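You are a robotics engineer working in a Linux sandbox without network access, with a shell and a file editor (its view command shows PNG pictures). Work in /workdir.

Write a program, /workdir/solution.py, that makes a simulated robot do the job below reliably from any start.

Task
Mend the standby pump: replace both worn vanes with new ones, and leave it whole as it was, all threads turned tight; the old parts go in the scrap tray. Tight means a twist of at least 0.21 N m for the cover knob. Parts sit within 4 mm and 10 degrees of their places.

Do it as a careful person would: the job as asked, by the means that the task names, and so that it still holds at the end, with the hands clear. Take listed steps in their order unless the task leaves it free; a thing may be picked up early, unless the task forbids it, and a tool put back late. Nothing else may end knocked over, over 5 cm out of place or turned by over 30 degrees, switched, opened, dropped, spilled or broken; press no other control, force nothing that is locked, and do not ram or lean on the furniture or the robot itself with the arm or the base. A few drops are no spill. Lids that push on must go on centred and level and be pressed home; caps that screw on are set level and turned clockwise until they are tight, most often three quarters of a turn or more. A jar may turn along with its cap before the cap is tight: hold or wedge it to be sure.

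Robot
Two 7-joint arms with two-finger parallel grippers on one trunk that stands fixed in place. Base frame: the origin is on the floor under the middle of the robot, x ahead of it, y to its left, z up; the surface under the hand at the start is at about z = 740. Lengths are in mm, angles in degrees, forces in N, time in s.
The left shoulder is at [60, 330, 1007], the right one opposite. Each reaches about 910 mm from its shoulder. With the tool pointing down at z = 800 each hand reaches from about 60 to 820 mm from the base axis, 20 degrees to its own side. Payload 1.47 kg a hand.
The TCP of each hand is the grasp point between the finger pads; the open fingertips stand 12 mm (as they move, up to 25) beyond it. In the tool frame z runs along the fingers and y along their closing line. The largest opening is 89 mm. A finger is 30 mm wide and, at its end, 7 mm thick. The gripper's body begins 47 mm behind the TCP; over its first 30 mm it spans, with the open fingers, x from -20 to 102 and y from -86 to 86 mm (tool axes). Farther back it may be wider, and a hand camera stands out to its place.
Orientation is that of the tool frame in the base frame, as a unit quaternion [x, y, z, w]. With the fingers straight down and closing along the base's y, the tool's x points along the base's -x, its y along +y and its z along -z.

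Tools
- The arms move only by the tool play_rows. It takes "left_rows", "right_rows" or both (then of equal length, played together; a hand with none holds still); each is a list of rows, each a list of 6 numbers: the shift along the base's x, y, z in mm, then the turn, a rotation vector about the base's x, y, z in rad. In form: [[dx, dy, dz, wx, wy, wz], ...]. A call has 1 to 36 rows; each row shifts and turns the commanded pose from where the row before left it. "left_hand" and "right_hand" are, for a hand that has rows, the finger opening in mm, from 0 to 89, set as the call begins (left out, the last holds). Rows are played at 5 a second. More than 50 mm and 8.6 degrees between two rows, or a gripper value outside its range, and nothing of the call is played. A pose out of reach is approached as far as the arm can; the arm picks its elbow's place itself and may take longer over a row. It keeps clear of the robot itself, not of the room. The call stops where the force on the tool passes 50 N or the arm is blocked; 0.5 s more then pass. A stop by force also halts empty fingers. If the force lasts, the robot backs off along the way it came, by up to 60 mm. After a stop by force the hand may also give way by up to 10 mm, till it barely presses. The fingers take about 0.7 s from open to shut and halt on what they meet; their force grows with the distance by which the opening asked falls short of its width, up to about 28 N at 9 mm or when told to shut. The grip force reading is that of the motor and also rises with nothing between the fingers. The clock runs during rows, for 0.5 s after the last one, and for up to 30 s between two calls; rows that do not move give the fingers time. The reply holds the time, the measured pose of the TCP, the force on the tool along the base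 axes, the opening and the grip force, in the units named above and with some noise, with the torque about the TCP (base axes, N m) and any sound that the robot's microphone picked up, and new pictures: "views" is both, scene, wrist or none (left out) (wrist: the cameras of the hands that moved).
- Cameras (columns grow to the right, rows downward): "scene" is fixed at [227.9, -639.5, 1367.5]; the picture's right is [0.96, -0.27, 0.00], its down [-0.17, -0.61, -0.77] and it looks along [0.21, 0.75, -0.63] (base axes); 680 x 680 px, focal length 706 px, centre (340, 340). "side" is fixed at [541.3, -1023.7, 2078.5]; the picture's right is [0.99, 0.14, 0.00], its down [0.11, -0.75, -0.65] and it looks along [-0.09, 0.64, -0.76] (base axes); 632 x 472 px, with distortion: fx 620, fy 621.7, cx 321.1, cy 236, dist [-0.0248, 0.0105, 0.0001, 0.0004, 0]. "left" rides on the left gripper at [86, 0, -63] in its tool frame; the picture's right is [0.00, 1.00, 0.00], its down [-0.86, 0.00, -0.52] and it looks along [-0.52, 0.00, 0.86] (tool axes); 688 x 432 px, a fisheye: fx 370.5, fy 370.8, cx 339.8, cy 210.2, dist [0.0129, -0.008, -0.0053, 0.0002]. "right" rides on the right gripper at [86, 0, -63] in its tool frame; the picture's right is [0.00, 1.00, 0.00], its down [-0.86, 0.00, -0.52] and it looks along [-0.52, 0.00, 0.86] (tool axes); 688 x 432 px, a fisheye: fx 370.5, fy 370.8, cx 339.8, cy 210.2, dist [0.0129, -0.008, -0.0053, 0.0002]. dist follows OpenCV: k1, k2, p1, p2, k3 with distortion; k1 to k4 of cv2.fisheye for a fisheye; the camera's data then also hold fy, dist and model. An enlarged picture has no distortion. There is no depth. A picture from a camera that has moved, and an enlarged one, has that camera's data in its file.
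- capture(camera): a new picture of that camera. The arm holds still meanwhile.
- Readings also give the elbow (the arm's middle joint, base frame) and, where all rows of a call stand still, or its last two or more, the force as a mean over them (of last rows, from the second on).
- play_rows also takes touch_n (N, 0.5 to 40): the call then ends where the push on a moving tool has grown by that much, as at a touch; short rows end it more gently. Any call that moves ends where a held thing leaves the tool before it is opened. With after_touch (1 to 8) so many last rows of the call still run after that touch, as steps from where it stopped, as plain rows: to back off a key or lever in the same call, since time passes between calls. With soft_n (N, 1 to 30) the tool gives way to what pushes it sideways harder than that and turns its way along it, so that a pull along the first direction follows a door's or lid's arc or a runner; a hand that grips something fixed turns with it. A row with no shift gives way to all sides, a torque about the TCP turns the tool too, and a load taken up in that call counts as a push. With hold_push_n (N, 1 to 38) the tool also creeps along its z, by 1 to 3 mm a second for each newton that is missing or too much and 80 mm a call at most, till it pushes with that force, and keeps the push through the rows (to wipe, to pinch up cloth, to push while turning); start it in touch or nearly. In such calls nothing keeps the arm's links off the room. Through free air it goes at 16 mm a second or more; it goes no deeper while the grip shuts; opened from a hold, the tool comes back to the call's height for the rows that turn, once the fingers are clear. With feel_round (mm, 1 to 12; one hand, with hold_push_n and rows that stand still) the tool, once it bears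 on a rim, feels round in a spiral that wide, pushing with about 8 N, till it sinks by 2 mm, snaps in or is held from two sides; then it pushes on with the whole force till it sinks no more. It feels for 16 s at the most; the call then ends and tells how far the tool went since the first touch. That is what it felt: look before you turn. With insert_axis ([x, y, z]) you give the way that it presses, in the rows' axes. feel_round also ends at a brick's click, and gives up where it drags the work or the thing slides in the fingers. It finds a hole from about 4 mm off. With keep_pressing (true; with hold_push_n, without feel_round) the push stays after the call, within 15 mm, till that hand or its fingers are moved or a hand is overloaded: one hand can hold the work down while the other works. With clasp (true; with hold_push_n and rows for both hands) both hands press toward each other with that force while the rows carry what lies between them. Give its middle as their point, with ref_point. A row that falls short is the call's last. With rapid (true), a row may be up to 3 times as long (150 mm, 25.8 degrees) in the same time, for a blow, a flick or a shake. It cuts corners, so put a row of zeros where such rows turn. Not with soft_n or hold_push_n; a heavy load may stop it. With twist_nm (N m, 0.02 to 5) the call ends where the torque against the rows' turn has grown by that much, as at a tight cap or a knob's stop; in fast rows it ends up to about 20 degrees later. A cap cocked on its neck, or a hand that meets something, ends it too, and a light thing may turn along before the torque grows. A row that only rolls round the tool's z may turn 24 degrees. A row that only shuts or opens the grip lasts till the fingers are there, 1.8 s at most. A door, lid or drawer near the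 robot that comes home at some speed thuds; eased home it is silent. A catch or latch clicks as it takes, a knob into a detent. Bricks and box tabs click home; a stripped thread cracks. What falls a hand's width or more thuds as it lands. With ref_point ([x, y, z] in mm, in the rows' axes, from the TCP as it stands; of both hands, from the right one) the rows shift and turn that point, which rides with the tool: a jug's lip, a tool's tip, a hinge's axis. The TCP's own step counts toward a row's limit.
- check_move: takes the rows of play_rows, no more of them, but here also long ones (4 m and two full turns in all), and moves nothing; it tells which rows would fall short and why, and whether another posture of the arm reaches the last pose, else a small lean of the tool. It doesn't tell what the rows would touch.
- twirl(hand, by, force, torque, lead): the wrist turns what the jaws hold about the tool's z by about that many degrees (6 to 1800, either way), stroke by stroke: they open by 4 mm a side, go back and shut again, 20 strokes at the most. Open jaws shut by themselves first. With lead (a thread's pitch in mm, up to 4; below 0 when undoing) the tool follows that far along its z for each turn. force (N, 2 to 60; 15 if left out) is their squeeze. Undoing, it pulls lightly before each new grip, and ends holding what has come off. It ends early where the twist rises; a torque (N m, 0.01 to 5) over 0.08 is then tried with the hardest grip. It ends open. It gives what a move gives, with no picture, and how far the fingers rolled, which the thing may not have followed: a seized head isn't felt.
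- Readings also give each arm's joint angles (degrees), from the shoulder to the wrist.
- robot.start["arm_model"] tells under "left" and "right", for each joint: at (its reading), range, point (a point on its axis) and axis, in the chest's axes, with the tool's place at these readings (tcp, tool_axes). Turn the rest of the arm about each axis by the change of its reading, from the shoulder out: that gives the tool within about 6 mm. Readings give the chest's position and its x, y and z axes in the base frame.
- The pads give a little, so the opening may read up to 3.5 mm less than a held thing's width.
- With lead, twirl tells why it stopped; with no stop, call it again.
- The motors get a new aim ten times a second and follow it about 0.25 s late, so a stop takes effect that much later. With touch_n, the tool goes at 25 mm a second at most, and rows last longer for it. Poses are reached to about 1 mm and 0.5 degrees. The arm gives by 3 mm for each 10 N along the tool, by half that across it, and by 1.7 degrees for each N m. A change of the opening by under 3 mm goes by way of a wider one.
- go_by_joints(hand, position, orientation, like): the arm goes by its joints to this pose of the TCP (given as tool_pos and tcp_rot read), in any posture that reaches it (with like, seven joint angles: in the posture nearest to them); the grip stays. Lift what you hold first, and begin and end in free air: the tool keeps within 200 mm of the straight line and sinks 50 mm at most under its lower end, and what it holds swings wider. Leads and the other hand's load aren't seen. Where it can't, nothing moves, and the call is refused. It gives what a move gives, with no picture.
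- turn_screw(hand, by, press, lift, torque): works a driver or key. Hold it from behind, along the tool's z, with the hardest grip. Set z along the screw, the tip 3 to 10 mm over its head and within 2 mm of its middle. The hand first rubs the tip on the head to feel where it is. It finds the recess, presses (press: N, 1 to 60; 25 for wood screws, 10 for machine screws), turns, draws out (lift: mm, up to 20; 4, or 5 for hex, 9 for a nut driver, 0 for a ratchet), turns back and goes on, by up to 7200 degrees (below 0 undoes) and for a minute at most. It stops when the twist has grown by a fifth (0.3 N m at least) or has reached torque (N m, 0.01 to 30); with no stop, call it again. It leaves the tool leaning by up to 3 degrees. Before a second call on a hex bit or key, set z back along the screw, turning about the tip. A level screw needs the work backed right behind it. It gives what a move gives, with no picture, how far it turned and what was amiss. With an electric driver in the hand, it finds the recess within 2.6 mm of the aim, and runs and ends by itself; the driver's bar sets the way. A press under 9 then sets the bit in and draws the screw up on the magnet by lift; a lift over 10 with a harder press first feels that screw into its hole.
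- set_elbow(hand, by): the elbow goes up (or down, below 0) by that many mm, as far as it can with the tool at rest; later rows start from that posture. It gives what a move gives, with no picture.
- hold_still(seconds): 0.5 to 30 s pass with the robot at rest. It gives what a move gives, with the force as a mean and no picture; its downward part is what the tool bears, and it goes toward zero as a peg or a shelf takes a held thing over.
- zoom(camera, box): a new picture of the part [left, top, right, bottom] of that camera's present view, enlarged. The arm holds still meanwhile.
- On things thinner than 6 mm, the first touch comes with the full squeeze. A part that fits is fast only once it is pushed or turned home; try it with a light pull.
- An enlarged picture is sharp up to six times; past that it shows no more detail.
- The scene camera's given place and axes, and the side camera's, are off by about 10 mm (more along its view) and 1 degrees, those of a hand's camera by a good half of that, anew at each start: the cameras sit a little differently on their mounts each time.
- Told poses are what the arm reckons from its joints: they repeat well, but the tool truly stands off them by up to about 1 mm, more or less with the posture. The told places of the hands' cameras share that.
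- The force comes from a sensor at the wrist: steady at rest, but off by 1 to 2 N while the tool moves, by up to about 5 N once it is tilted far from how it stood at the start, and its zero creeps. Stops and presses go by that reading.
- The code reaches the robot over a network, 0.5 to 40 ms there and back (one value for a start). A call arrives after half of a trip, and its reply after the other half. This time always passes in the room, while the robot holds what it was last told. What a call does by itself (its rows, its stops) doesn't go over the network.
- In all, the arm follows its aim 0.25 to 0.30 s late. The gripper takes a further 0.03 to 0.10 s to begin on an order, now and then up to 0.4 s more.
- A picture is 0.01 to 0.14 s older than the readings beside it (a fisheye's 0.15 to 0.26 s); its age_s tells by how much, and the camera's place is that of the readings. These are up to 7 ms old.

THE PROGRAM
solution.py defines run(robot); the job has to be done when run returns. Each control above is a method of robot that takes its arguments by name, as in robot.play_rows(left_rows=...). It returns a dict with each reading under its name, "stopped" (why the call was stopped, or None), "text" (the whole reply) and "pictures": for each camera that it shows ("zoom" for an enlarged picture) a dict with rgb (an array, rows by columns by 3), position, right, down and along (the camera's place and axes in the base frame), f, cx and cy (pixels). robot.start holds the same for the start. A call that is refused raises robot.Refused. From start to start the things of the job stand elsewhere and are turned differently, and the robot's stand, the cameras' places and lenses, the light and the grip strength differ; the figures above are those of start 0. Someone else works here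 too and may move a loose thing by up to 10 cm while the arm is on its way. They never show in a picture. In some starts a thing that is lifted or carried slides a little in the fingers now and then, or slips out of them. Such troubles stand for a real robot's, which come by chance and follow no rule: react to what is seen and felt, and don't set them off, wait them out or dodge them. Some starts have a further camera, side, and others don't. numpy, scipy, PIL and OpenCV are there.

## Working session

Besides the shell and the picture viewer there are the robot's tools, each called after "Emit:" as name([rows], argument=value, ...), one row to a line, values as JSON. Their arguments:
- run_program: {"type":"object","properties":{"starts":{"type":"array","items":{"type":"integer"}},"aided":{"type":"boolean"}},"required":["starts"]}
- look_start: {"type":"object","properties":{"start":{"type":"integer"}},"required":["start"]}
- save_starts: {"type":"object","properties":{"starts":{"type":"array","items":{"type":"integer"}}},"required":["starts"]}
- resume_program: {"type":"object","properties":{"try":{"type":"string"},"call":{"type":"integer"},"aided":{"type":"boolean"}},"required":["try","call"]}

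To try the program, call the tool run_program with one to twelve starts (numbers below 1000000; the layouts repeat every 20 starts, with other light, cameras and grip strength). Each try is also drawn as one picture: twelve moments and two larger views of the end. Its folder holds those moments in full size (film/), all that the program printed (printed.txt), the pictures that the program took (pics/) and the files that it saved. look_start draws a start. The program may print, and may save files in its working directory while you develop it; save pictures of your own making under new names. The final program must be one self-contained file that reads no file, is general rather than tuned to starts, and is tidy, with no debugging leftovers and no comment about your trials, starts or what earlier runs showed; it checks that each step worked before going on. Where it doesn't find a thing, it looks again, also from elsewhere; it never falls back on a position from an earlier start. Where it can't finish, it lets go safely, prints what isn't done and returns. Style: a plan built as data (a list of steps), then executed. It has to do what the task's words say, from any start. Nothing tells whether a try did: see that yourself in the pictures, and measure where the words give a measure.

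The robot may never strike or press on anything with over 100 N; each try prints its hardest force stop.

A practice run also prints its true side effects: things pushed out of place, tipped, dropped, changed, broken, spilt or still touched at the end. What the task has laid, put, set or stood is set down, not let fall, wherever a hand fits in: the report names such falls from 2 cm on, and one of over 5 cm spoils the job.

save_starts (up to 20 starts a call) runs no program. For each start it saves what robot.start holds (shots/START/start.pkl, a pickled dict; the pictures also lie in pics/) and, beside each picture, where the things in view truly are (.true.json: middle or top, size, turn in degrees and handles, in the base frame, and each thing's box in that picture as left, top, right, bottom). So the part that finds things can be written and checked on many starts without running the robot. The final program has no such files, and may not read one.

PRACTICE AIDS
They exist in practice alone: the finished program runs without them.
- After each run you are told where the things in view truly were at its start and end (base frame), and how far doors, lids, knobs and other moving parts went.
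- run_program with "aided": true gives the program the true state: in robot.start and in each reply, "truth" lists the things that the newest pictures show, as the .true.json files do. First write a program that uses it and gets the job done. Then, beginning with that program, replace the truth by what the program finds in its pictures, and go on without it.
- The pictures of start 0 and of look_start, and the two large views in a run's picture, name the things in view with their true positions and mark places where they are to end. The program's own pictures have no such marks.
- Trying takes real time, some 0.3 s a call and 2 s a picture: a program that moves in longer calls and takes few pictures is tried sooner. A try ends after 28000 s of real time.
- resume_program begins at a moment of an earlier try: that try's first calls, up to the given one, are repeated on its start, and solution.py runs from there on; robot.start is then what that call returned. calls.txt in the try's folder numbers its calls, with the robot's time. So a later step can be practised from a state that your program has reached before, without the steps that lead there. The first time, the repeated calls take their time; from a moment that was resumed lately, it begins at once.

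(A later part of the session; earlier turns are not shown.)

```bash
cd /workdir; cat src/00_head.py src/10_geometry.py src/20_model.py src/25_kinds.py
```

```text
import contextlib
import functools
import itertools
from collections import namedtuple

import cv2
import numpy as np
from numpy.linalg import inv, norm
from scipy import ndimage
from scipy.spatial.transform import Rotation
# ---------------------------------------------------------------- geometry (mm and degrees throughout)

UP = np.array([0.0, 0.0, 1.0])


def unit(v):
    return v / np.maximum(norm(v, axis=-1, keepdims=True), 1e-9)


def heading(degrees):
    return np.array([np.cos(np.radians(degrees)), np.sin(np.radians(degrees)), 0.0])


def slanted(tilt, way):
    """The direction at an angle from the vertical, toward a heading."""
    return np.sin(np.radians(tilt)) * heading(way) + np.cos(np.radians(tilt)) * UP


def bearing(v):
    return np.degrees(np.arctan2(v[1], v[0]))


def angle_between(a, b):
    return np.degrees(np.arccos(np.clip(unit(a) @ unit(b), -1, 1)))


def corner_angle(a, b, opposite):
    """The angle, in radians, between two sides of a triangle."""
    return np.arccos(np.clip((a ** 2 + b ** 2 - opposite ** 2) / (2 * a * b), -1, 1))


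def frame(place=(0, 0, 0), turn=(0, 0, 0)):
    """A pose as a 4 x 4 matrix, from a place and a rotation vector."""
    pose = np.eye(4)
    pose[:3, :3] = Rotation.from_rotvec(np.array(turn, float), degrees=True).as_matrix()
    pose[:3, 3] = place
    return pose


def spin(degrees):
    return frame(turn=(0, 0, degrees))


def place_of(pose):
    return pose[:3, 3].copy()


def turn_of(pose):
    return Rotation.from_matrix(pose[:3, :3]).as_rotvec(degrees=True)


def carry(pose, points):
    return np.asarray(points, float) @ pose[:3, :3].T + pose[:3, 3]


def raised(pose, by):
    return frame(by * UP) @ pose


def swing_onto(a, b):
    """The shortest turn that takes the direction a to the direction b."""
    axis = np.cross(a, b)
    if norm(axis) < 1e-6:
        axis = np.cross(a, (0.6, 0.48, 0.64))
    return frame(turn=unit(axis) * angle_between(a, b))


class Solid:
    """A convex body between two rings of corners, with its faces and points along its edges."""

    def __init__(self, low, high):
        self.low, self.high = low, high
        self.corners = np.vstack([low, high])
        self.centre = self.corners.mean(0)
        self.radius = norm(self.corners - self.centre, axis=1).max()
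        sides = unit(np.cross(np.roll(low, -1, 0) - low, high - low))
        top = unit(np.cross(low[1] - low[0], low[2] - low[1]))
        self.normals = np.vstack([sides, -top, top])
        self.offsets = np.sum(self.normals * np.vstack([low, low[0], high[0]]), 1)
        caps = np.broadcast_to(top, sides.shape)
        start, end = np.vstack([low, high, low]), np.vstack([np.roll(low, -1, 0), np.roll(high, -1, 0), high])
        counts = np.ceil(norm(end - start, axis=1) / 2.0).astype(int)
        edge = np.repeat(np.arange(len(counts)), counts)
        along = np.concatenate([(np.arange(n) + 0.5) / n for n in counts])[:, None]
        self.points = start[edge] + along * (end - start)[edge]
        self.tangents = unit(end - start)[edge]
        self.faces = np.stack([np.vstack([sides] * 3), np.vstack([-caps, caps, np.roll(sides, 1, 0)])], 1)[edge]

    def moved(self, pose):
        return Solid(carry(pose, self.low), carry(pose, self.high))

    def span(self, origins, rays, shrink=0.0):
        """Where rays enter and leave the body, in multiples of their length."""
        room = self.offsets - shrink - origins @ self.normals.T
        rate = rays @ self.normals.T
        rate = np.where(np.abs(rate) < 1e-9, 1e-9, rate)
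        steps = room / rate
        return np.where(rate < 0, steps, -np.inf).max(-1), np.where(rate > 0, steps, np.inf).min(-1)

    def depth(self, points):
        """How far inside the body points lie."""
        return (self.offsets - points @ self.normals.T).min(-1)

    def surface(self, spacing):
        """The points of a grid that lie just under the body's faces, and its corners."""
        ticks = [np.linspace(a, b, int((b - a) / spacing) + 2) for a, b in zip(self.corners.min(0), self.corners.max(0))]
        grid = np.stack(np.meshgrid(*ticks), -1).reshape(-1, 3)
        depth = self.depth(grid)
        return np.vstack([grid[(depth > -0.01) & (depth < 0.8 * spacing)], self.corners])


def prism(ring, zs, taper=1.0):
    ring = np.array([[p[0], p[1], 0.0] for p in ring])
    return Solid(ring + zs[0] * UP, ring * taper + zs[1] * UP)


def box(xs, ys, zs):
    (x0, x1), (y0, y1) = sorted(xs), sorted(ys)
    return prism([(x0, y0), (x1, y0), (x1, y1), (x0, y1)], zs)


def arc(radius, start, end, count):
    return [radius * heading(a) for a in np.linspace(start, end, count)]


def drum(radius, zs, taper=1.0, sides=24):
    return prism(arc(radius, 0, 360, sides + 1)[:-1], zs, taper)


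def tube(inner, outer, zs):
    return [prism([*arc(outer, a, a + 30, 4), *arc(inner + 1, a + 30, a, 2)], zs) for a in range(0, 360, 30)]


def rod(radius, xs, y, z, sides=12):
    return drum(radius, xs, sides=sides).moved(frame((0, y, z), (0, 90, 0)))


def skin(solids, spacing):
    return np.vstack([solid.surface(spacing) for solid in solids])


def first_hit(bodies, origins, rays):
    """How many of their lengths rays go before they meet one of the bodies, each a pair (solids, pose)."""
    shape = np.broadcast_shapes(origins.shape, rays.shape)
    origins, rays = (np.broadcast_to(v, shape).reshape(-1, 3) for v in (origins, rays))
    ways = unit(rays)
    moments, nearest = np.cross(origins, ways), np.full(len(rays), np.inf)
    for solids, pose in bodies:
        for solid in solids:
            off = ways @ np.cross(carry(pose, solid.centre), np.eye(3)) - moments
            near = np.flatnonzero(np.einsum("ij,ij->i", off, off) < solid.radius ** 2)
            enter, leave = solid.span((origins[near] - place_of(pose)) @ pose[:3, :3], rays[near] @ pose[:3, :3], 0.2)
            nearest[near] = np.minimum(nearest[near], np.where((enter < leave) & (leave > 0), enter, np.inf))
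    return nearest.reshape(shape[:-1])


class Terrain:
    """The heights of the bench and of the bodies on it, on a grid of 1 mm round a centre; extent marks the bench's cells."""

    HALF = 480

    def __init__(self, centre, bodies, extent=True):
        self.corner, self.level = np.round(centre[:2]) - self.HALF, centre[2]
        self.heights = np.full((2 * self.HALF,) * 2, centre[2] * extent, np.float32)
        self.layers = {0: self.heights}
        for solids, pose in bodies:
            for solid in solids:
                rows, columns = self.cells(carry(pose, solid.corners))
                window = np.s_[rows.min():rows.max() + 1, columns.min():columns.max() + 1]
                feet = self.places(window, 0)
                enter, leave = solid.span((feet - place_of(pose)) @ pose[:3, :3], pose[2, :3])
                self.heights[window] = np.maximum(self.heights[window], np.where(enter < leave, leave, 0))

    def cells(self, points):
        index = np.clip(np.round(points[..., :2] - self.corner).astype(int), 0, 2 * self.HALF - 1)
        return index[..., 0], index[..., 1]

    def places(self, window, z):
        rows, columns = np.mgrid[window]
        return np.stack([rows + self.corner[0], columns + self.corner[1], np.full(rows.shape, z)], -1)

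    def under(self, points, margin=0):
        """The greatest height within the margin of each point; with a margin below 0, the least."""
        if margin not in self.layers:
            square = np.ones((2 * abs(margin) + 1,) * 2, np.uint8)
            self.layers[margin] = (cv2.dilate if margin > 0 else cv2.erode)(self.heights, square)
        return self.layers[margin][self.cells(points)]

    def gap(self, points, margin=0):
        """How far a body's points could sink before they touch."""
        return np.min(points[..., 2] - self.under(points, margin), -1)
# ---------------------------------------------------------------- shapes

BENCH_HEIGHT = 740
KNOB = [drum(12, (0, 4)), drum(8.3, (2, 33)), drum(15.8, (30.7, 42)), drum(15.8, (42, 44), 0.875)]
COVER = [drum(53, (0, 33), sides=48), drum(53, (33, 35), 0.965, 48), drum(14, (30, 62)),
         box((-13, 13), (-96, 96), (0, 12))]
COVER_SHELL = [*tube(44, 53, (0, 28)), drum(53, (28, 35)), COVER[2], *(box((-13, 13), (48 * s, 96 * s), (0, 12)) for s in (1, -1))]
VANE = [box((-14.5, 14.5), (-2.5, 2.5), (0, 44))]
ROTOR = [prism([(3.5, 3.5), *arc(26, 7.7, 82.3, 7)], (0, 44)).moved(spin(a)) for a in range(0, 360, 90)]
SLOT_END = [box((-27.5, -15.5), (-3.5, 3.5), (0, 44))]
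HOLDER = [box((-25, 25), (-60, 60), (0, 14))]
HOLDER_SHELL = [*(box((-25, 25), ys, (0, 14)) for ys in ((-60, -33.5), (-26.5, 26.5), (33.5, 60))),
                *(box((16 * s, 25 * s), (-60, 60), (0, 14)) for s in (1, -1))]
TRAY = [prism([p + (58 * x, 48 * y, 0) for k, (x, y) in enumerate([(1, 1), (-1, 1), (-1, -1), (1, -1)])
               for p in arc(6.5, 90 * k, 90 * k + 90, 3)], (0, 25))]
TRAY_ROOM, TRAY_FLOOR = box((-63, 63), (-53, 53), (-2, 24)), 4
TRAY_SHELL = [box((-65, 65), (-55, 55), (0, TRAY_FLOOR)),
              *(box((60 * s, 65 * s), (-55, 55), (0, 25)) for s in (1, -1)),
              *(box((-65, 65), (50 * s, 55 * s), (0, 25)) for s in (1, -1))]

# The pump's frame lies on the bench under the middle of its bore, with x toward the motor.
STUD_SPAN, STUD_TOP, RIM, EAR_TOP, BORE_FLOOR, BORE_RADIUS = 164, 89, 50, 62, 33, 44
STUD_PLACES = [(0, STUD_SPAN / 2, 0), (0, -STUD_SPAN / 2, 0)]
ROTOR_PLACE = np.array([0, -5, BORE_FLOOR])
PLATE = [box((-72, 202), (-107, 107), (0, 10))]
STUDS = [drum(4, (RIM, STUD_TOP), sides=12).moved(frame(place)) for place in STUD_PLACES]
PUMP = [*PLATE, *STUDS, drum(53, (8, BORE_FLOOR)), *tube(BORE_RADIUS, 53, (BORE_FLOOR, RIM)),
        *(box((-13, 13), (48 * s, 96 * s), (8, RIM)) for s in (1, -1)),
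        box((48, 90), (-30, 30), (8, 38)), rod(40, (90, 190), 0, 50, 16), *(rod(7, (-68, -45), y, 26) for y in (24, -24))]
KEEP_OUT = [prism([(218, 0), (470, 0), (470, 270), (310, 270)], (-470, 470)).moved(frame(turn=(90, 0, 0)))]

HOLDER_SLOTS = [(0, -30, 0), (0, 30, 0)]
THREAD_PITCH, THREAD_LENGTH = 1.25, 7.5


def fingertip(opening):
    """How far the fingertips stand beyond the TCP."""
    return np.interp(opening, (0, 15, 30, 40, 60, 89), (24.4, 25.1, 24.9, 24.0, 21.1, 12.1))


@functools.lru_cache(None)
def fingers(opening):
    half, tip = opening / 2, fingertip(opening)
    pieces = [(15, 0, 7, -42, 0), (9, 0, 14, -50, -9), (12, -3, 22, -62, -42), (9, -half, min(54, 92 - half), -100, -58)]
    return [box((-x, x), (s * (half + inner), s * (half + outer)), (tip + back, tip + front))
            for s in (1, -1) for x, inner, outer, back, front in pieces]


@functools.lru_cache(None)
def skin_of_fingers(opening):
    return skin(fingers(opening), 4)


@functools.lru_cache(None)
def hand_points(opening):
    body = [box((-28, 28), (-56, 56), (-85, -48)), box((-60, 42), (-56, 56), (-200, -85)),
            box((60, 115), (-20, 20), (-110, -58)), box((-70, 70), (-70, 70), (-290, -200))]
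    return np.vstack([skin_of_fingers(opening), skin(body[:3], 8), skin(body[3:], 20)])
# ---------------------------------------------------------------- kinds of things

# Ranges of log(red / green), log(blue / green) and log(green), each less that of the bench top.
Colour = namedtuple("Colour", "low high fade")
BENCH = Colour((-0.05, -0.07, -0.8), (0.05, 0.07, 0.7), (0.04, 0.05, 0.2))
RED = Colour((0.9, -0.35, -3), (3, 0.2, 1), (0.45, 0.12, 1))
VIOLET = Colour((0.125, -0.06, -1.3), (0.2, 0.04, 0.8), (0.05, 0.04, 0.3))
BLACK = Colour((0.1, -0.3, -4), (0.33, -0.06, -0.9), (0.1, 0.1, 0.5))
BROWN = Colour((0.46, -0.7, -1.4), (0.72, -0.36, 0.4), (0.1, 0.15, 0.4))
WOOD = Colour((0.34, -0.6, -0.9), (0.46, -0.44, 0.5), (0.1, 0.15, 0.4))
YELLOW = Colour((0.2, -4, -0.9), (0.5, -0.8, 1.2), (0.15, 0.22, 0.4))

ROUND = range(0, 360, 15)
WAYS = [heading(a) for a in ROUND]
DOWN = frame(turn=(0, 180, 0))
KNOB_GRIP = 52
Grip = namedtuple("Grip", "pose width cost")


class Kind:
    """A shape and its colour.

    twins are the turns that leave its look unchanged. stances are the directions that point up when it
    rests, each with the cost of leaving it so; from a topple it sinks upright when let go. grips are
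    the tool's poses in its frame for working with it; failing those it may be held by a spare grip,
    or its handle may be pinched along one of the closings."""

    def __init__(self, solids, colour, twins=(spin(0), spin(180)), stances=((UP, 0),), grips=(), handle=None,
                 closings=(), shell=None, spare_grips=(), topples=()):
        self.solids, self.shell, self.colour, self.twins = solids, shell or solids, colour, twins
        self.stances, self.topples = stances, topples
        self.grips, self.spare_grips, self.handle, self.closings = grips, spare_grips, handle, closings
        self.tumbles = bool(grips)
        self.skin = skin(solids, 4)
        self.middle = (self.skin.min(0) + self.skin.max(0)) / 2
        self.size = 2 * norm(self.skin - self.middle, axis=1).max()

    def resting(self, up, place, yaw):
        """Its pose with the given direction up, its middle over the place and its lowest point level with it."""
        pose = spin(yaw) @ swing_onto(up, UP) @ frame(-self.middle)
        return frame(place - carry(pose, self.skin)[:, 2].min() * UP) @ pose


def vane_kind(colour):
    twins = [flip @ spin(a) for flip in (frame(), frame((0, 0, 44), (180, 0, 0))) for a in (0, 180)]
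    grips = [Grip(twin @ frame((offset, 0, 49), (0, 0, yaw)) @ DOWN, 5, 2 * yaw + 30 * (offset - 12))
             for twin in twins for offset in (12, 19) for yaw in (0, 180)]
    stances = [(s * np.eye(3)[axis], cost) for axis, cost in ((2, 0), (1, 900), (0, 1200)) for s in (1, -1)]
    return Kind(VANE, colour, twins, stances, grips, VANE[0], list(np.eye(3)))


def knob_kind():
    stances = [(UP, 0), *((slanted(83, a), 900) for a in ROUND), (-UP, 3000)]
    grips = [Grip(frame(KNOB_GRIP * UP, a * UP) @ DOWN, 31.6, 0) for a in ROUND]
    return Kind(KNOB, RED, [spin(a) for a in ROUND], stances, grips, KNOB[2], WAYS[:12])


def cover_kind():
    """Upside down it is held by its wall, or across its thickness to be turned over."""
    stances = [(UP, 0), *((slanted(145, a), 900) for a in (-44, -22, 0, 22, 44)), (slanted(148.5, 90), 1500), (-UP, 1500),
               *((slanted(90, a), 3000) for a in (-24, 0, 24))]
    by_wall = [Grip(spin(a) @ frame((48, 0, 15), (pitch, 0, 0)) @ frame((0, 0, -22), roll * UP), 11, 300 + 3 * abs(pitch))
               for a in ROUND for pitch in (-30, -15, 0, 15, 30) for roll in (90, -90)]
    across = [Grip(spin(a) @ frame((57, 0, 17.5), (0, -90, 0)) @ spin(roll), 35, 300) for a in ROUND for roll in (90, -90)]
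    return Kind(COVER, VIOLET, stances=stances, grips=[Grip(frame(66 * UP, a * UP) @ DOWN, 28, 0) for a in (0, 180)],
                handle=drum(14, (38, 62)), closings=WAYS[:12], shell=COVER_SHELL, spare_grips=by_wall + across,
                topples=[slanted(30, a) for a in ROUND])


KNOB_KIND, COVER_KIND = knob_kind(), cover_kind()
NEW_VANE, WORN_VANE = vane_kind(BLACK), vane_kind(BROWN)
HOLDER_KIND, TRAY_KIND = Kind(HOLDER, WOOD, shell=HOLDER_SHELL), Kind(TRAY, YELLOW, shell=TRAY_SHELL)
ROTOR_KIND, FULL_ROTOR, SLOT_END_KIND = (Kind(solids, None) for solids in (ROTOR, [drum(BORE_RADIUS, (0, 44))], SLOT_END))
```

```bash
cd /workdir; cat src/30_vision.py
```

```text
# ---------------------------------------------------------------- pictures

SURE, LIKELY, FAINT = 0.68, 0.42, 0.25


class View:
    """A picture with its camera.

    mount corrects the camera's told pose, bench is the bench top's colour in this camera,
    and own lists the bodies that cover part of the picture, such as the fingers."""

    def __init__(self, picture, mount=np.eye(4), bench=None, own=()):
        self.picture, self.mount, self.bench, self.own = picture, mount, bench, list(own)
        self.maps, self.interest = {}, 1.0
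        self.rgb = cv2.GaussianBlur(picture["rgb"].astype(np.float32), (0, 0), 0.8)
        self.told = frame(picture["position"])
        axes = np.array([picture["right"], picture["down"], picture["along"]]).T
        self.told[:3, :3] = Rotation.from_matrix(axes).as_matrix()
        self.focal = np.array([picture["f"], picture.get("fy", picture["f"])])
        self.centre = np.array([picture["cx"], picture["cy"]]) - 0.5
        self.size = np.array(self.rgb.shape[1::-1])

    @property
    def pose(self):
        return self.told @ self.mount

    @property
    def eye(self):
        return place_of(self.pose)

    def spread(self, angle):
        """The distance from the picture's centre, in focal lengths, of rays at this angle to the axis."""
        k = self.picture.get("dist", [0.0] * 4)
        if self.picture.get("model") == "fisheye":
            angle = np.minimum(angle, 1.5)
            return angle * np.polyval([*k[3::-1], 1], angle ** 2)
        slope = np.tan(np.minimum(angle, 1.3))
        return slope * np.polyval([k[1], k[0], 1], np.minimum(slope ** 2, 1))

    def project(self, points):
        local = carry(inv(self.pose), points)
        off = np.hypot(local[..., 0], local[..., 1]) + 1e-9
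        scale = self.spread(np.arctan2(off, local[..., 2])) / off
        return local[..., :2] * scale[..., None] * self.focal + self.centre

    def rays(self, pixels):
        flat = (np.asarray(pixels, float) - self.centre) / self.focal
        angles = np.linspace(0, 1.3, 600)
        angle = np.interp(norm(flat, axis=-1, keepdims=True), self.spread(angles), angles)
        return np.concatenate([unit(flat) * np.sin(angle), np.cos(angle)], -1) @ self.pose[:3, :3].T

    def on_level(self, pixels, z):
        rays = self.rays(pixels)
        return self.eye + rays * (z - self.eye[2]) / np.minimum(rays[..., 2:], -1e-3)

    def pixels_per_mm(self, point):
        return self.focal[0] / norm(point - self.eye)

    def shows(self, pixels, margin=3):
        return np.all((pixels >= margin) & (pixels < self.size - 1 - margin), -1)

    def sees(self, points, bodies=()):
        """Which points lie in the picture and are covered neither by the bodies nor by the hand."""
        return self.shows(self.project(points)) & (first_hit([*bodies, *self.own], points, self.eye - points) > 1)

    def tones(self, rgb):
        red, green, blue = np.moveaxis(np.log((rgb + 2) / (self.bench + 2)), -1, 0)
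        return np.stack([red - green, blue - green, green], -1)

    def likeness(self, colour):
        """How like the colour each pixel of interest is, from 0 to 1."""
        if colour not in self.maps:
            self.maps[colour] = (self.interest * resemblance(self.tones(self.rgb), colour)).astype(np.float32)
        return self.maps[colour]

    def heed_changes(self, memories, bodies, ignored, terrain, size):
        """Limits the interest to what has changed on the bench since the earlier views, bar the ignored bodies.

        The light differs between views, so only changes up to about the given size count."""
        coarse = self.size // 5
        pixels = (np.stack(np.meshgrid(*map(np.arange, coarse)), -1) + 0.5) * self.size / coarse - 0.5
        rays = self.rays(pixels)
        depth = np.minimum(first_hit(bodies, self.eye, rays), (terrain.level - self.eye[2]) / np.minimum(rays[..., 2], -0.05))
        spots = self.eye + rays * (depth[..., None] - 1)
        now = self.tones(sample(self.rgb, pixels))
        before = tones_at(memories, spots)
        width = int(min(size * self.focal[0] / np.median(depth) / 4, 75)) * 2 + 1
        light = cv2.medianBlur(np.clip(128 + 100 * (now - before).filled(0), 0, 255).astype(np.uint8), width) / 100 - 1.28
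        expected = cv2.resize(before.filled(9) + light, self.size)
        change = cv2.GaussianBlur(self.tones(self.rgb) - expected, (0, 0), 1.2) / (0.1, 0.1, 0.35)
        covered = ndimage.binary_dilation(first_hit(ignored, self.eye, rays) < depth + 1)
        wanted = ~covered & (terrain.under(spots, 12) >= terrain.level)
        self.interest = (1 - np.exp(-np.sum(change ** 2, -1) ** 2)) * cv2.resize(1.0 * wanted, self.size)
        self.maps.clear()


def sample(image, pixels):
    """The image's values at pixels given in an array of any shape."""
    flat = pixels.astype(np.float32).reshape(-1, 2)
    grid = np.resize(flat, (len(flat) // 512 + 1, 512, 2))
    values = cv2.remap(image, grid, None, cv2.INTER_LINEAR, borderMode=cv2.BORDER_REPLICATE)
    return values.reshape(-1, *image.shape[2:])[:len(flat)].reshape(pixels.shape[:-1] + image.shape[2:])


def resemblance(tones, colour):
    beyond = np.maximum(np.maximum(colour.low - tones, tones - colour.high), 0) / colour.fade
    return np.exp(-np.sum(beyond ** 2, -1))


def tones_at(views, points):
    """The median tones of points in the views that see them; masked where none does."""
    return np.ma.median(np.ma.array([view.tones(sample(view.rgb, view.project(points))) for view in views],
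                                    mask=[~view.sees(points)[..., None].repeat(3, -1) for view in views]), 0)


def main_colour(views, points, bodies):
    """The colour that most of the points have. Hue and brightness are taken apart, since shadows change only the one."""
    logs = np.log(np.vstack([sample(view.rgb, view.project(points[view.sees(points, bodies)])) for view in views]) + 2)
    green = logs[:, 1:2]
    return np.exp(np.median(logs - green, 0) + np.median(green)) - 2


def outline(view, solids, pose, blockers=(), creases=False):
    """The visible points on a body's edges, in its own frame, with their pixels and outward normals."""
    points, tangents, faces = (np.vstack([getattr(s, k) for s in solids]) for k in ("points", "tangents", "faces"))
    facing = np.einsum("nij,nj->ni", faces, carry(inv(pose), view.eye) - points) > 0
    keep = facing[:, 0] != facing[:, 1]
    if creases:
        keep |= facing.all(1) & (np.sum(faces[:, 0] * faces[:, 1], 1) < 0.5)
    keep[keep] = view.sees(carry(pose, points[keep]), [(solids, pose), *blockers])
    points, tangents, faces = points[keep], tangents[keep], faces[keep]
    pixels = view.project(carry(pose, points))
    along = unit(view.project(carry(pose, points + 0.1 * tangents)) - pixels)
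    normals = np.stack([along[:, 1], -along[:, 0]], 1)
    outward = view.project(carry(pose, points + 0.1 * faces.sum(1))) - pixels
    return points, pixels, normals * np.where(np.sum(normals * outward, 1, keepdims=True) < 0, -1, 1)


def find_edges(view, pixels, normals, reach, colour=None):
    """How far along each normal the picture's edge lies, in pixels, and how much each finding counts.

    With a colour, edges count fully only where that colour ends."""
    steps = np.arange(-np.ceil(reach) - 3, np.ceil(reach) + 3.01, 0.5)
    side = np.stack([-normals[:, 1], normals[:, 0]], 1)
    lines = [pixels[:, None] + steps[:, None] * normals[:, None] + k * side[:, None] for k in (-1.5, 0, 1.5)]
    rgb = sample(view.rgb, np.array(lines)).mean(0)
    slope = norm(rgb[:, 2:] - rgb[:, :-2], axis=-1) / (rgb[:, 1:-1].mean(2) + rgb.mean((1, 2))[:, None] + 30) * 2
    before, slope, after, steps = slope[:, 4:-6], slope[:, 5:-5], slope[:, 6:-4], steps[6:-6]
    belief = 1.0 * ((slope >= before) & (slope > after))
    if colour:
        like = sample(view.likeness(colour), np.array(lines)).mean(0)
        belief *= np.clip(0.15 + 3 * (like[:, :-12] - like[:, 12:]), 0.05, 1)
    best = np.arange(len(pixels)), np.argmax(belief * np.sqrt(slope) * np.exp(-0.7 * (steps / reach) ** 2), 1)
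    bend = np.maximum(2 * slope[best] - before[best] - after[best], 1e-6)
    offsets = steps[best[1]] + np.clip(0.25 * (after[best] - before[best]) / bend, -0.25, 0.25)
    return offsets, belief[best] * np.clip((slope[best] - 0.015) / 0.05, 0, 1)


Piece = namedtuple("Piece", "solids pose colour creases", defaults=(None, False))
Fit = namedtuple("Fit", "pose support")


def fit_edges(views, pieces, pose, spreads, reaches, blockers=(), mount_spreads=()):
    """Moves a body, and with mount_spreads the views' mount too, till its edges lie on the pictures'.

    The spreads tell how far the given pose may be off along and about its own axes. Edges are sought
    within each of the reaches in turn. The support is the share of the edge that the pictures bear out."""
    start_mount = views[0].mount
    scales = np.array([*spreads, *mount_spreads], float)
    change = np.zeros(len(scales))

    def posed(x):
        x = x * scales
        if mount_spreads:
            for view in views:
                view.mount = start_mount @ frame(x[6:9], x[9:])
        return pose @ frame(x[:3], x[3:6])

    def misses(x):
        body = posed(x)
        return np.concatenate([np.sum((view.project(carry(body, points)) - targets) * normals, 1)
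                               for view, points, targets, normals, _ in found])

    support = 0.0
    for reach in reaches:
        body, found = posed(change), []
        for view, piece in itertools.product(views, pieces):
            others = [(p.solids, body @ p.pose) for p in pieces if p is not piece]
            points, pixels, normals = outline(view, piece.solids, body @ piece.pose, [*others, *blockers], piece.creases)
            if len(points):
                scale = view.pixels_per_mm(place_of(body @ piece.pose))
                offsets, weights = find_edges(view, pixels, normals, max(reach * scale, 2), piece.colour)
                targets = pixels + offsets[:, None] * normals
                found.append((view, carry(piece.pose, points), targets, normals / scale, weights))
        if not found:
            return Fit(body, 0.0)
        trust = np.concatenate([f[-1] for f in found])
        miss = misses(change)
        slopes = np.array([misses(change + 1e-3 * e) - miss for e in np.eye(len(change))]).T / 1e-3
        step = np.zeros(len(change))
        for width in (0.6, 0.4, 0.3, 0.3, 0.3):
            weights = trust / (1 + ((miss + slopes @ step) / (width * reach)) ** 2) ** 2
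            normal = slopes.T @ (slopes * weights[:, None]) + np.eye(len(change))
            step = -np.linalg.solve(normal, slopes.T @ (weights * miss) + change)
        change = change + step
        support = float(np.sum(trust * (np.abs(misses(change)) < 0.9))) / max(len(trust), 25)
    return Fit(posed(change), support)


def knob_pairs(view, height):
    """Rough poses of the pump, from pairs of red patches that stand as far apart as its studs."""
    red = view.rgb[..., 1:].max(-1) < 0.7 * view.rgb[..., 0] - 4
    count, _, stats, centres = cv2.connectedComponentsWithStats(red.astype(np.uint8))
    places = view.on_level(centres, height + STUD_TOP)
    areas = stats[:, cv2.CC_STAT_AREA] / np.array([view.pixels_per_mm(place) for place in places]) ** 2
    for a, b in itertools.combinations([places[i] for i in range(1, count) if 400 < areas[i] < 2000], 2):
        if abs(norm(a - b) - STUD_SPAN) < 20:
            yield frame((a + b) / 2 - STUD_TOP * UP, (0, 0, bearing(a - b) % 180 - 90))


class Window:
    """A coarse square of a view round a place: how like a colour each cell is, and how far off the known things are."""

    CELLS = 48

    def __init__(self, view, place, width, colour, bodies, level):
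        self.eye, self.axes = view.eye, swing_onto(UP, unit(place - view.eye))[:3, :3]
        self.step = width / self.CELLS / norm(place - view.eye)
        ticks = (np.arange(self.CELLS) + 0.5 - self.CELLS / 2) * self.step
        rays = np.array([(a, b, 1) for a in ticks for b in ticks]) @ self.axes.T
        pixels = view.project(self.eye + rays)
        in_sight = view.shows(pixels) & np.isinf(first_hit(view.own, self.eye, rays))
        bench = (level - self.eye[2]) / np.minimum(rays[:, 2], -1e-3)
        self.depth = in_sight * np.minimum(first_hit(bodies, self.eye, rays), bench)
        self.likeness = in_sight * sample(view.likeness(colour), pixels)

    def gain(self, points):
        """For each set of points, by how many cells of the colour it covers more than of other colours."""
        local = (points - self.eye) @ self.axes
        index = np.clip(local[..., :2] / local[..., 2:] / self.step + self.CELLS / 2, 0, self.CELLS - 1).astype(int)
        cells = index[..., 0] * self.CELLS + index[..., 1]
        covered = np.zeros((len(points), self.CELLS ** 2 + 1), np.float32)
        covered[np.arange(len(points))[:, None], np.where(local[..., 2] < self.depth[cells] + 1, cells, -1)] = 1
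        return covered[:, :-1] @ (self.likeness - 0.4)


def patches(kind, views, bodies, terrain, centre, radius, count=5):
    """Places within the radius where the views show a patch of a kind's colour and of about its size."""
    ticks = np.arange(-radius, radius, 5.0)
    grid = np.stack(np.meshgrid(centre[0] + ticks, centre[1] + ticks, 0), -1)[:, :, 0]
    grid[..., 2] = terrain.under(grid, 2)
    points = np.stack([grid + rise * kind.middle[2] * UP for rise in (0.2, 0.8, 1.5)])
    total, seen = 0, 0
    for view in views:
        scale = kind.size * view.pixels_per_mm(centre)
        like = cv2.resize(view.likeness(kind.colour), None, fx=0.25, fy=0.25, interpolation=cv2.INTER_AREA)
        patchy = cv2.GaussianBlur(like, (0, 0), 0.025 * scale) - cv2.GaussianBlur(like, (0, 0), 0.12 * scale)
        sight = view.sees(points[1] + 8 * UP, bodies) & view.shows(view.project(points))
        total, seen = total + sight * sample(patchy, view.project(points) / 4 - 0.4), seen + sight
    merit = total / (seen + 0.7) * (abs(grid[..., 2] - terrain.level) < 150)
    peaks = (merit == ndimage.maximum_filter(merit, (5, *[int(kind.size / 7)] * 2))) & (merit > 0.05)
    return points[peaks][np.argsort(-merit[peaks])][:count]


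def bare_bench(views, terrain):
    """Which cells of a terrain the views show to be bare bench top: its colour, reached from the middle over no edge."""
    ground = terrain.places(np.s_[0:2 * terrain.HALF:4, 0:2 * terrain.HALF:4], terrain.level)
    tones = tones_at(views, ground).filled(9)
    steps = norm(ndimage.morphological_gradient(ndimage.median_filter(tones, (3, 3, 1)), (2, 2, 1)) / (0.05, 0.06, 0.2), axis=-1)
    labels, _ = ndimage.label(ndimage.binary_opening((resemblance(tones, BENCH) > 0.3) & (steps < 1), iterations=2))
    near = norm(ground - ground.mean((0, 1)), axis=-1) < 190
    return np.kron(np.isin(labels, labels[near & (labels > 0)]), np.ones((4, 4), bool))


def hull(cells):
    corners = cv2.convexHull(cv2.findNonZero(cells.astype(np.uint8)))
    return cv2.fillConvexPoly(np.zeros(cells.shape, np.uint8), corners, 1) > 0


def best_cover(kind, views, bodies, terrain, place, random):
    """The pose near a place in which a kind's outline best covers its colour in the views."""
    windows = [Window(view, place, 2 * kind.size, kind.colour, bodies, terrain.level) for view in views]
    body = (skin(kind.solids, kind.size / 27) - kind.middle) * 0.95
    rests = Rotation.from_matrix([swing_onto(up, UP)[:3, :3] for up, _ in kind.stances])
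    turns = Rotation.from_rotvec(random.uniform(0, 360, (700, 1)) * UP, degrees=True) * rests[random.integers(len(rests), size=700)]
    places = np.tile(place, (700, 1))
    for step in range(11):
        noise = 0.74 ** step
        lean = kind.tumbles * (random.random((len(places), 1)) < 0.5) * (1 - UP)
        turns = Rotation.from_rotvec(random.normal(0, 35 * noise, places.shape) * (lean + UP), degrees=True) * turns
        places = places + random.normal(0, kind.size / 7 * noise, places.shape)
        points = places[:, None] + body @ turns.as_matrix().transpose(0, 2, 1)
        sink = terrain.gap(points, -1) - 0.5
        sink = np.where(random.random(len(sink)) < 0.5 * kind.tumbles, np.maximum(sink, 0), sink)
        places, points = places - sink[:, None] * UP, points - sink[:, None, None] * UP
        order = np.argsort(-sum(window.gain(points) for window in windows))
        best = frame(places[order[0]], turns[order[0]].as_rotvec(degrees=True))
        chosen = np.repeat(order[:30], 8)
        places, turns = places[chosen], turns[chosen]
    return best @ frame(-kind.middle)


def refit(kind, pose, views, bodies, spreads, reaches=(5, 3, 1.5, 1), axes=None):
    """Fits a part's edges; the spreads are along and about the given axes, else level ones through its middle."""
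    axes = frame(carry(pose, kind.middle)) if axes is None else axes
    piece = Piece(kind.solids, inv(axes) @ pose, kind.colour)
    fit = fit_edges(views, [piece], axes, spreads, reaches, bodies)
    return Fit(fit.pose @ piece.pose, fit.support)


def polish(kind, pose, views, bodies, terrain):
    """Fits a part's edges freely, and then as lying flat on what is under it if the pictures allow that."""
    reaches = (0.05 * kind.size + 3, 4, 2.5, 1.5, 1)
    if not kind.tumbles:
        return refit(kind, raised(pose, terrain.level - pose[2, 3]), views, bodies, (6, 6, 0.1, 0.01, 0.01, 10), reaches)
    fit = refit(kind, pose, views, bodies, (6, 6, 5, 10, 10, 10), reaches)
    up = fit.pose[2, :3]
    nearest = min((stance for stance, _ in kind.stances), key=lambda stance: angle_between(stance, up))
    if angle_between(nearest, up) < 12:
        middle = frame(carry(fit.pose, kind.middle))
        level = middle @ swing_onto(fit.pose[:3, :3] @ nearest, UP) @ inv(middle) @ fit.pose
        gap = terrain.gap(carry(level, kind.skin), -2)
        level = refit(kind, raised(level, -gap * (abs(gap) < 4)), views, bodies, (3, 3, 0.3, 0.01, 0.01, 5), (3, 1.5, 1))
        if level.support > fit.support - 0.05:
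            return level
    return fit


def impossible(kind, pose, bodies, terrain):
    """Whether a part in this pose would be off the bench or sunk in it, or have its handle inside one of the bodies."""
    points = carry(pose, kind.handle.surface(4))
    depths = [solid.depth(carry(inv(at), points)).max() for solids, at in bodies for solid in solids]
    return (max(*depths, terrain.level - carry(pose, kind.skin)[:, 2].min()) > 3.5
            or terrain.under(carry(pose, kind.middle), 2) < terrain.level)


def weighed(kind, fit, views, bodies):
    """A fit, with less support if little of the part would be in sight or if that lacks its colour."""
    inner = carry(fit.pose, kind.middle + 0.85 * (kind.skin - kind.middle))
    seen = np.array([view.sees(carry(fit.pose, kind.skin), bodies) for view in views])
    likeness = np.array([sample(view.likeness(kind.colour), view.project(inner)) for view in views])
    sight, fill = np.sort(seen.mean(1))[-2:].mean(), np.sum(likeness * seen) / (seen.sum() + 1)
    return Fit(fit.pose, fit.support * min(sight / 0.55, 1) * min(fill / 0.55, 1))


def search(kind, views, bodies, terrain, centre, radius):
    """Fits of a kind of part within the radius of a centre, the likeliest places first."""
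    random = np.random.default_rng(0)
    for place in patches(kind, views, bodies, terrain, centre, radius):
        near = [view for view in views if view.shows(view.project(place))]
        for _ in range(2):
            fit = polish(kind, best_cover(kind, near, bodies, terrain, place, random), near, bodies, terrain)
            if not (kind.tumbles and impossible(kind, fit.pose, bodies, terrain)):
                yield fit


def best_of(fits):
    """The first sure one of the fits, or else the best; a later one has to be clearly better."""
    best = Fit(None, -1.0)
    for fit in fits:
        if fit.support > best.support + 0.04:
            best = fit
        if best.support > SURE:
            break
    return best
```

```bash
cd /workdir; cat src/40_arm.py src/50_bench.py
```

```text
# ---------------------------------------------------------------- arms

class Trouble(Exception):
    """A step has not worked; it may be tried again, and has used up so many of its tries."""

    def __init__(self, text, tries=1):
        super().__init__(text)
        self.tries = tries


CARRY_GAP = 11
UPPER_ARM, FOREARM, FOREARM_CRANK, WRIST_CRANK, HAND_LENGTH = 297.7, 351.2, 12.75, 76, 247


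def tool(place, yaw, swing=(0, 0)):
    """The pose of a tool that points down, is swung about x and y and then turned by the yaw."""
    return frame(place, (0, 0, yaw)) @ frame(turn=(*swing, 0)) @ DOWN


def coordinates(pose, near):
    """A tool's place, yaw and lean about the base's x and y as six numbers, with the yaw within half a turn of the given one."""
    _, _, z, w = Rotation.from_matrix((pose @ DOWN)[:3, :3]).as_quat()
    yaw = near + (np.degrees(2 * np.arctan2(z, w)) - near + 180) % 360 - 180
    return np.array([*place_of(pose), yaw, *turn_of(pose @ DOWN @ spin(-yaw))[:2]])


def pose_at(state):
    return frame(state[:3], (*state[4:], 0)) @ spin(state[3]) @ DOWN


def paced(states, shift, turn):
    """States along a polyline, none further from the one before than the shift and the turn."""
    steps = np.diff(states, axis=0)
    costs = np.maximum(norm(steps[:, :3], axis=1) / shift, (abs(steps[:, 3]) + norm(steps[:, 4:], axis=1)) / turn)
    clock = np.r_[0, np.cumsum(costs)]
    ticks = np.linspace(0, clock[-1], int(clock[-1]) + 2)
    return np.stack([np.interp(ticks, clock, column) for column in np.transpose(states)], 1)


def rows_through(states):
    poses = [pose_at(state) for state in states]
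    return [np.r_[place_of(b) - place_of(a), np.radians(turn_of(b @ inv(a)))].tolist() for a, b in zip(poses, poses[1:])]


class Arm:
    """One arm with its hand and camera.

    While it holds a part, that part's pose rides with the tool, and it is carried with so much leeway."""

    def __init__(self, robot, side):
        self.robot, self.side, self.readings = robot, side, dict(robot.start)
        self.sign = 1 if side == "left" else -1
        self.mid_yaw, self.shoulder = 150 * self.sign, np.array([60, 330 * self.sign, 1007])
        self.mount, self.bench = np.eye(4), None
        self.load, self.hold, self.width, self.leeway, self.aimed = None, None, 0.0, CARRY_GAP, self.state
        self.first_pose, self.first_view, self.first_views = self.pose, View(robot.start["pictures"][side]), []
        self.home = np.array([280, 470 * self.sign, self.place[2]])

    def read(self, name):
        return np.array(self.readings[f"{self.side}_{name}"], float)

    @property
    def place(self):
        return self.read("tool_pos")

    @property
    def pose(self):
        return frame(self.place, Rotation.from_quat(self.read("tcp_rot")).as_rotvec(degrees=True))

    @property
    def opening(self):
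        return int(round(float(self.read("opening"))))

    @property
    def state(self):
        return coordinates(self.pose, self.mid_yaw + self.sign * self.read("joint angles")[6])

    def aim(self, pose):
        """The state to aim for to get to a pose: by a small turn if one will do, else within the wrist's range."""
        near = coordinates(pose, self.aimed[3])
        return near if abs(near[3] - self.aimed[3]) < 10 else coordinates(pose, self.mid_yaw)

    def distance_to(self, places):
        return norm((places - self.shoulder)[..., :2], axis=-1)

    def cramp(self, poses):
        """How tightly tool poses fold the arm, with its elbow up; that counts for more when the tool leans.

        It is infinite where they are out of reach, throw the elbow back or bend the wrist upward."""
        along = poses[..., :3, 2]
        wrist = poses[..., :3, 3] - HAND_LENGTH * along - self.shoulder
        forearm = wrist * (1 - UP)
        for _ in range(4):
            end = wrist - WRIST_CRANK * unit(np.cross(along, np.cross(forearm, along)))
            span, out = norm(end, axis=-1), unit(end * (1 - UP))
            rise = np.arcsin(end[..., 2] / span)
            slope = (rise - corner_angle(span, FOREARM, UPPER_ARM) - np.radians(FOREARM_CRANK))[..., None]
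            forearm = out * np.cos(slope) + UP * np.sin(slope)
        bend = np.sum(along * (out * np.sin(slope) - UP * np.cos(slope)), -1)
        elbow = np.degrees(rise + corner_angle(span, UPPER_ARM, FOREARM))
        fold = np.maximum(280 - span, 0) * (1 + 11 * norm(along[..., :2], axis=-1))
        return np.where((span > 205) & (span < 648) & (end[..., 0] > 90) & (fold < 250) & (elbow < 128) & (bend > 0.2), fold, np.inf)

    def strain(self, poses):
        """How awkward tool poses are; infinite where the arm cannot take them or the tool leans too far."""
        turn = poses @ DOWN
        yaw = np.degrees(np.arctan2(turn[..., 1, 0] - turn[..., 0, 1], turn[..., 0, 0] + turn[..., 1, 1]))
        twist = abs((yaw - self.mid_yaw + 180) % 360 - 180)
        lean = np.degrees(np.arccos(np.clip(turn[..., 2, 2], -1, 1)))
        return np.where((twist < 162) & (lean < 62), 0.3 * twist + 0.06 * lean ** 2, np.inf) + self.cramp(poses)

    def stays_open(self, start, end):
        """Whether the arm can pass from one pose to the other without folding up on the way."""
        return all(np.isfinite(self.cramp(pose_at(state))) for state in np.linspace(self.aim(start), self.aim(end), 6)[1:-1])

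    def take(self, part, width):
        """Notes that the fingers hold a part of this width, in the pose that it now has."""
        self.load, self.hold, self.width, self.leeway = part, inv(self.pose) @ part.pose, width, CARRY_GAP

    def call(self, control, **arguments):
        """Runs a control and returns why it stopped, if it did.

        The arm follows its aim in small jumps, so a small miss corrects the reckoned aim only in part."""
        reply = getattr(self.robot, control)(**arguments)
        self.readings.update(reply)
        miss = self.state - self.aimed
        self.aimed = self.aimed + miss * np.clip(abs(miss) / np.repeat((1.2, 0.9), 3), 0.2, 1)
        stopped = reply["stopped"] or ""
        if self.load:
            part = self.load
            part.pose = self.pose @ self.hold
            if self.opening < 0.6 * self.width or "left the tool" in stopped:
                self.load, part.known, part.fallen = None, False, True
                raise Trouble(f"the {part.name} slipped out of the {self.side} hand")
        return stopped

    def play(self, states, opening=None, **options):
        if opening is not None:
            options[f"{self.side}_hand"] = opening
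        for first in range(0, len(states) - 1, 36):
            stretch = states[first:first + 37]
            self.aimed = stretch[-1]
            stopped = self.call("play_rows", **{f"{self.side}_rows": rows_through(stretch)}, **options)
            if stopped:
                return stopped
        return ""

    def set_opening(self, opening):
        self.play([self.aimed] * 5, opening)

    def follow(self, states, speed, **options):
        states = paced(states, speed / 5, 8)
        return self.play([*states, states[-1], states[-1]], **options)

    def move(self, pose, speed=60, **options):
        return self.follow([self.aimed, self.aim(pose)], speed, **options)

    def shift(self, by, speed=30):
        return self.move(frame(by) @ pose_at(self.aimed), speed)

    def feel(self, pose, force, speed=15):
        """Moves toward a pose till the tool meets something; tells whether it did."""
        return bool(self.move(pose, speed, touch_n=force))

    def points(self, opening=None):
        """Points on the hand and its load, in the tool's frame."""
        points = [hand_points(self.opening)] + [hand_points(opening or self.opening)] * bool(opening)
        return np.vstack(points + ([carry(self.hold, self.load.kind.skin)] if self.load else []))

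    def reaches(self, *poses):
        if np.isinf(self.cramp(np.array(poses))).any():
            return False
        states = paced([self.state, *map(self.aim, poses)], 300, 60)
        try:
            return "short" not in self.robot.check_move(**{f"{self.side}_rows": rows_through(states)})["text"]
        except self.robot.Refused:
            return False

    def travel(self, goal, terrain, opening=None):
        """Goes to a pose over whatever stands between. A load is carried low and by feel; after a bump, higher."""
        points, margin = self.points(opening), self.leeway if self.load else 30
        start, end = self.aimed, self.aim(goal)
        path = paced([start, np.r_[end[:2], start[2], end[3:]]], 5, 3)
        needed = np.array([s[2] + margin - terrain.gap(carry(pose_at(s), points), margin) for s in path])
        if not self.load:
            needed = np.maximum(needed, np.linspace(start[2], end[2], len(path)))
        needed = np.r_[start[2], np.maximum(needed[:-1], needed[1:]), end[2]]
        levels = np.minimum(np.maximum.accumulate(needed), np.maximum.accumulate(needed[::-1])[::-1])
        states = np.repeat(path, 2, 0)
        states[:, 2] = np.repeat(levels, 2)[1:-1]
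        stopped = self.follow(states, 25, touch_n=12) if self.load else self.follow(states, 170, opening=opening)
        if stopped:
            self.leeway += 15
            raise Trouble(f"the {self.side} arm was stopped on its way: {stopped}")

    @property
    def parked(self):
        return norm(self.place - self.home) < 20

    def unwind(self, terrain):
        """Brings the elbow back over the arm if it has wandered to the side, which costs reach."""
        joints = self.read("joint angles").tolist()
        if (abs(joints[2]) > 40 or abs(joints[4]) > 100 or joints[5] < 0) and not (self.load or self.parked):
            self.shift(max(70 - terrain.gap(carry(self.pose, self.points()), 50), 0) * UP, 100)
            way = float(bearing(self.place - self.shoulder))
            like = [-self.sign * way, 0, 0, joints[3], 0, 60, self.sign * (float(self.aimed[3]) - way) - 180]
            with contextlib.suppress(self.robot.Refused):
                self.call("go_by_joints", hand=self.side, position=self.place.tolist(),
                          orientation=self.read("tcp_rot").tolist(), like=like)

    def viewpoint(self, target, yaw, pitch, distance):
        """The tool's pose from which the camera sees the target a little above the picture's middle."""
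        camera = tool((0, 0, 0), yaw, (0, pitch)) @ inv(self.first_pose) @ self.first_view.told
        return tool(target - carry(camera, distance * unit(np.array([0, -0.1, 1]))), yaw, (0, pitch))

    def lookouts(self, target, distance, terrain):
        """Viewpoints all round a target that the arm can take, as near to the distance as there is room."""
        sweep, found = 1 if self.state[3] < self.mid_yaw else -1, []
        for twist in (-115, 0, 115, 58, -58):
            poses = (self.viewpoint(target, self.mid_yaw + sweep * twist, -8, distance + more) for more in range(0, 200, 25))
            found += itertools.islice((pose for pose in poses if terrain.gap(carry(pose, self.points()), 20) > 25), 1)
        return [pose for pose in found if np.isfinite(self.cramp(pose))]

    def look(self, points=None):
        """A picture from the hand's camera; given points, an enlarged one that shows them."""
        box_ = None if points is None else self.framing(points)
        if box_:
            reply = self.robot.zoom(camera=self.side, box=box_)
        else:
            reply = self.robot.capture(camera=self.side)
        return View(next(iter(reply["pictures"].values())), self.mount, self.bench, [(fingers(self.opening), self.pose)])

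    def framing(self, points):
        """The square of the camera's picture that holds the points, or None if they need all of it."""
        lens = self.first_view
        lens.mount = self.mount
        pixels = np.clip(lens.project(carry(self.first_pose @ inv(self.pose), points)), 0, lens.size)
        side = max(np.ptp(pixels, axis=0).max() + 70, 200)
        if side > lens.size.min():
            return None
        corner = np.clip((pixels.min(0) + pixels.max(0) - side) / 2, 0, lens.size - side)
        return [int(v) for v in (*corner, *(corner + side))]
# ---------------------------------------------------------------- what is on the bench

# Places in the pump's frame from over which the whole bench is seen.
TOUR = [(0, 0, 0), (-110, 170, 0), (-110, -170, 0), (90, 220, 0), (70, -230, 0), (-40, 300, 0), (-30, -360, 0)]


class Part:
    """A thing on the bench. Its seats are poses in which it is sunk into, or over, another thing.

    fallen tells that it was not set down where it is, and misses counts the failed tries to pick it up or seat it."""

    def __init__(self, name, kind, seats=()):
        self.name, self.kind, self.seats = name, kind, list(seats)
        self.pose, self.known = (self.seats[0], True) if self.seats else (None, False)
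        self.fallen, self.misses = False, 0

    @property
    def middle(self):
        return carry(self.pose, self.kind.middle)

    @property
    def points(self):
        return carry(self.pose, self.kind.skin)

    def found(self, pose):
        """Notes where it is; of the poses that look alike, the one nearest to the last is kept."""
        if self.pose is not None:
            pose = min((pose @ twin for twin in self.kind.twins), key=lambda p: norm(turn_of(inv(self.pose) @ p)))
        self.pose, self.known = pose, True

    def astray(self, pose):
        """How far it stands out of the room that it would fill in the pose."""
        points = carry(inv(pose), self.points)
        return -np.max([solid.depth(points) for solid in self.kind.solids], 0).min()

    def note_seat(self):
        """If it sits in its first seat, moves its seats to where it has just been seen."""
        if self.seats and self.astray(self.seats[0]) < 3:
            seat = self.seats[0]
            seen = frame((*self.pose[:2, 3], seat[2, 3]), turn_of(self.pose @ inv(seat)) * UP)
            self.seats = [seen @ frame(-place_of(seat)) @ other for other in self.seats]


class Bench:
    """The pump, the parts round it, and the two arms that look at them."""

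    def __init__(self, robot):
        self.robot = robot
        self.left, self.right = self.arms = [Arm(robot, side) for side in ("left", "right")]
        self.pump, self.parts = frame((450, 0, BENCH_HEIGHT)), {}
        self.bare, self.extent, self.memories = None, True, []
        self.random = np.random.default_rng(0)

    def add(self, name, kind, seats=()):
        self.parts[name] = Part(name, kind, seats)
        return self.parts[name]

    def other(self, arm):
        return self.right if arm is self.left else self.left

    def holder_of(self, part):
        return next((arm for arm in self.arms if arm.load is part), None)

    def bodies(self, *without):
        return [(PUMP, self.pump), *((part.kind.shell, part.pose) for part in self.parts.values()
                                     if part.known and part not in without and not self.holder_of(part))]

    def terrain(self, *without):
        return Terrain(place_of(self.pump), [(KEEP_OUT, self.pump), *self.bodies(*without)], self.extent)

    def remember(self, views):
        """Keeps views of the bench as it now is, against which a fallen part will stand out."""
        for view in views:
            view.own += self.bodies()
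        self.memories += views

    def unwind(self):
        terrain = self.terrain()
        for arm in self.arms:
            arm.unwind(terrain)

    def park(self, *arms):
        for arm in arms:
            if not arm.parked:
                arm.travel(tool(arm.home, arm.state[3]), self.terrain())

    def use(self, arm):
        """Gets the other arm out of this one's way."""
        self.unwind()
        self.park(self.other(arm))
        return arm

    def views_of(self, place, distance, points=None):
        """Pictures of a place from up to three sides, enlarged to the points if these are given."""
        terrain, views = self.terrain(), []
        lookouts = {arm: arm.lookouts(place, distance, terrain) for arm in [arm for arm in self.arms if arm.load] or self.arms}
        for arm in sorted(lookouts, key=lambda arm: arm.distance_to(place) + 250 * arm.parked - 500 * min(len(lookouts[arm]), 3)):
            for pose in lookouts[arm]:
                if len(views) < 3 and self.use(arm).reaches(pose):
                    arm.travel(pose, terrain)
                    views.append(arm.look(points))
            if views:
                break
        return views

    def side_views(self, arm, points):
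        """A picture of an arm's load from the other hand, as nearly along the closing line as that hand gets; or none."""
        other, terrain = self.other(arm), self.terrain()
        for way in sorted(-arm.sign * np.arange(60, 121, 15), key=lambda a: -abs(heading(a) @ arm.pose[:3, 1])):
            pose = other.viewpoint(arm.load.middle, way + 180, -25, 370)
            if terrain.gap(carry(pose, other.points()), 20) > 25 and other.reaches(pose):
                other.travel(pose, terrain)
                view = other.look(points)
                view.own.append((fingers(arm.opening), arm.pose))
                self.park(other)
                return [view]
        return []

    def best_fit(self, part, views, guesses, centre, radius):
        """Where the views show a part: at one of the guesses or within the radius, but not in the place of its like."""
        if not views:
            return best_of([])
        bodies, terrain = self.bodies(part), self.terrain(part)
        others = [other for other in self.parts.values() if other.known and other.kind is part.kind and other is not part]
        for view in views if self.memories else []:
            view.heed_changes(self.memories, bodies, [(other.kind.solids, other.pose) for other in others], terrain, part.kind.size)
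        fits = itertools.chain((polish(part.kind, pose, views, bodies, terrain) for pose in guesses),
                               search(part.kind, views, bodies, terrain, centre, radius))
        return best_of(weighed(part.kind, fit, views, bodies) for fit in fits if all(other.astray(fit.pose) > 4 for other in others))

    def examine(self, part, pose):
        """Looks closely at where a part seems to be, and notes its pose if it is there."""
        middle = carry(pose, part.kind.middle)
        views = self.views_of(middle, 130 + 0.7 * part.kind.size, carry(pose, part.kind.skin))
        fit = self.best_fit(part, views, [pose], middle, 20)
        if fit.support > LIKELY:
            part.found(fit.pose)
        return fit.support > LIKELY

    def seek(self, part, views, centre, radius):
        """Looks for a part in the views, first where it is likely to be; tells whether it was found."""
        guesses = [pose for pose in (part.pose, *part.seats) if pose is not None and norm(place_of(pose) - centre) < radius]
        fit = self.best_fit(part, views, guesses, centre, radius)
        return fit.support > FAINT and self.examine(part, fit.pose)

    def locate(self, part):
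        """Finds a part: near where it was last, or else anywhere on the bench."""
        part.known = False
        last = place_of(self.pump) if part.pose is None else part.middle
        tour = sorted(carry(self.pump, TOUR), key=lambda place: norm(place - last))
        for centre, distance, radius in [(last, 210, 140), *((place, 300, 200) for place in tour)]:
            centre = np.array([*centre[:2], min(centre[2], max(self.terrain().under(centre, 10), self.pump[2, 3]) + 15)])
            if self.seek(part, self.views_of(centre, distance), centre, radius):
                return
        raise Trouble(f"the {part.name} was not found", 4)

    def confirm(self, part, view, spreads=(3, 3, 0.4, 0.7, 0.7, 4)):
        """Checks in one picture that a part is where it should be, and corrects its pose."""
        fit = refit(part.kind, part.pose, [view], self.bodies(part), spreads, (3.5, 2, 1))
        part.known = fit.support > LIKELY
        if part.known:
            part.pose = fit.pose
        return part.known

    def free_ground(self, part):
        """The terrain, with a wall on all that is not bare bench."""
        terrain = self.terrain(part)
        terrain.heights[~self.bare] = terrain.level + 100
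        return terrain

    def rule_out(self, points):
        """Notes that the bench is not bare under the points."""
        self.bare[self.terrain().cells(points)] = False
```

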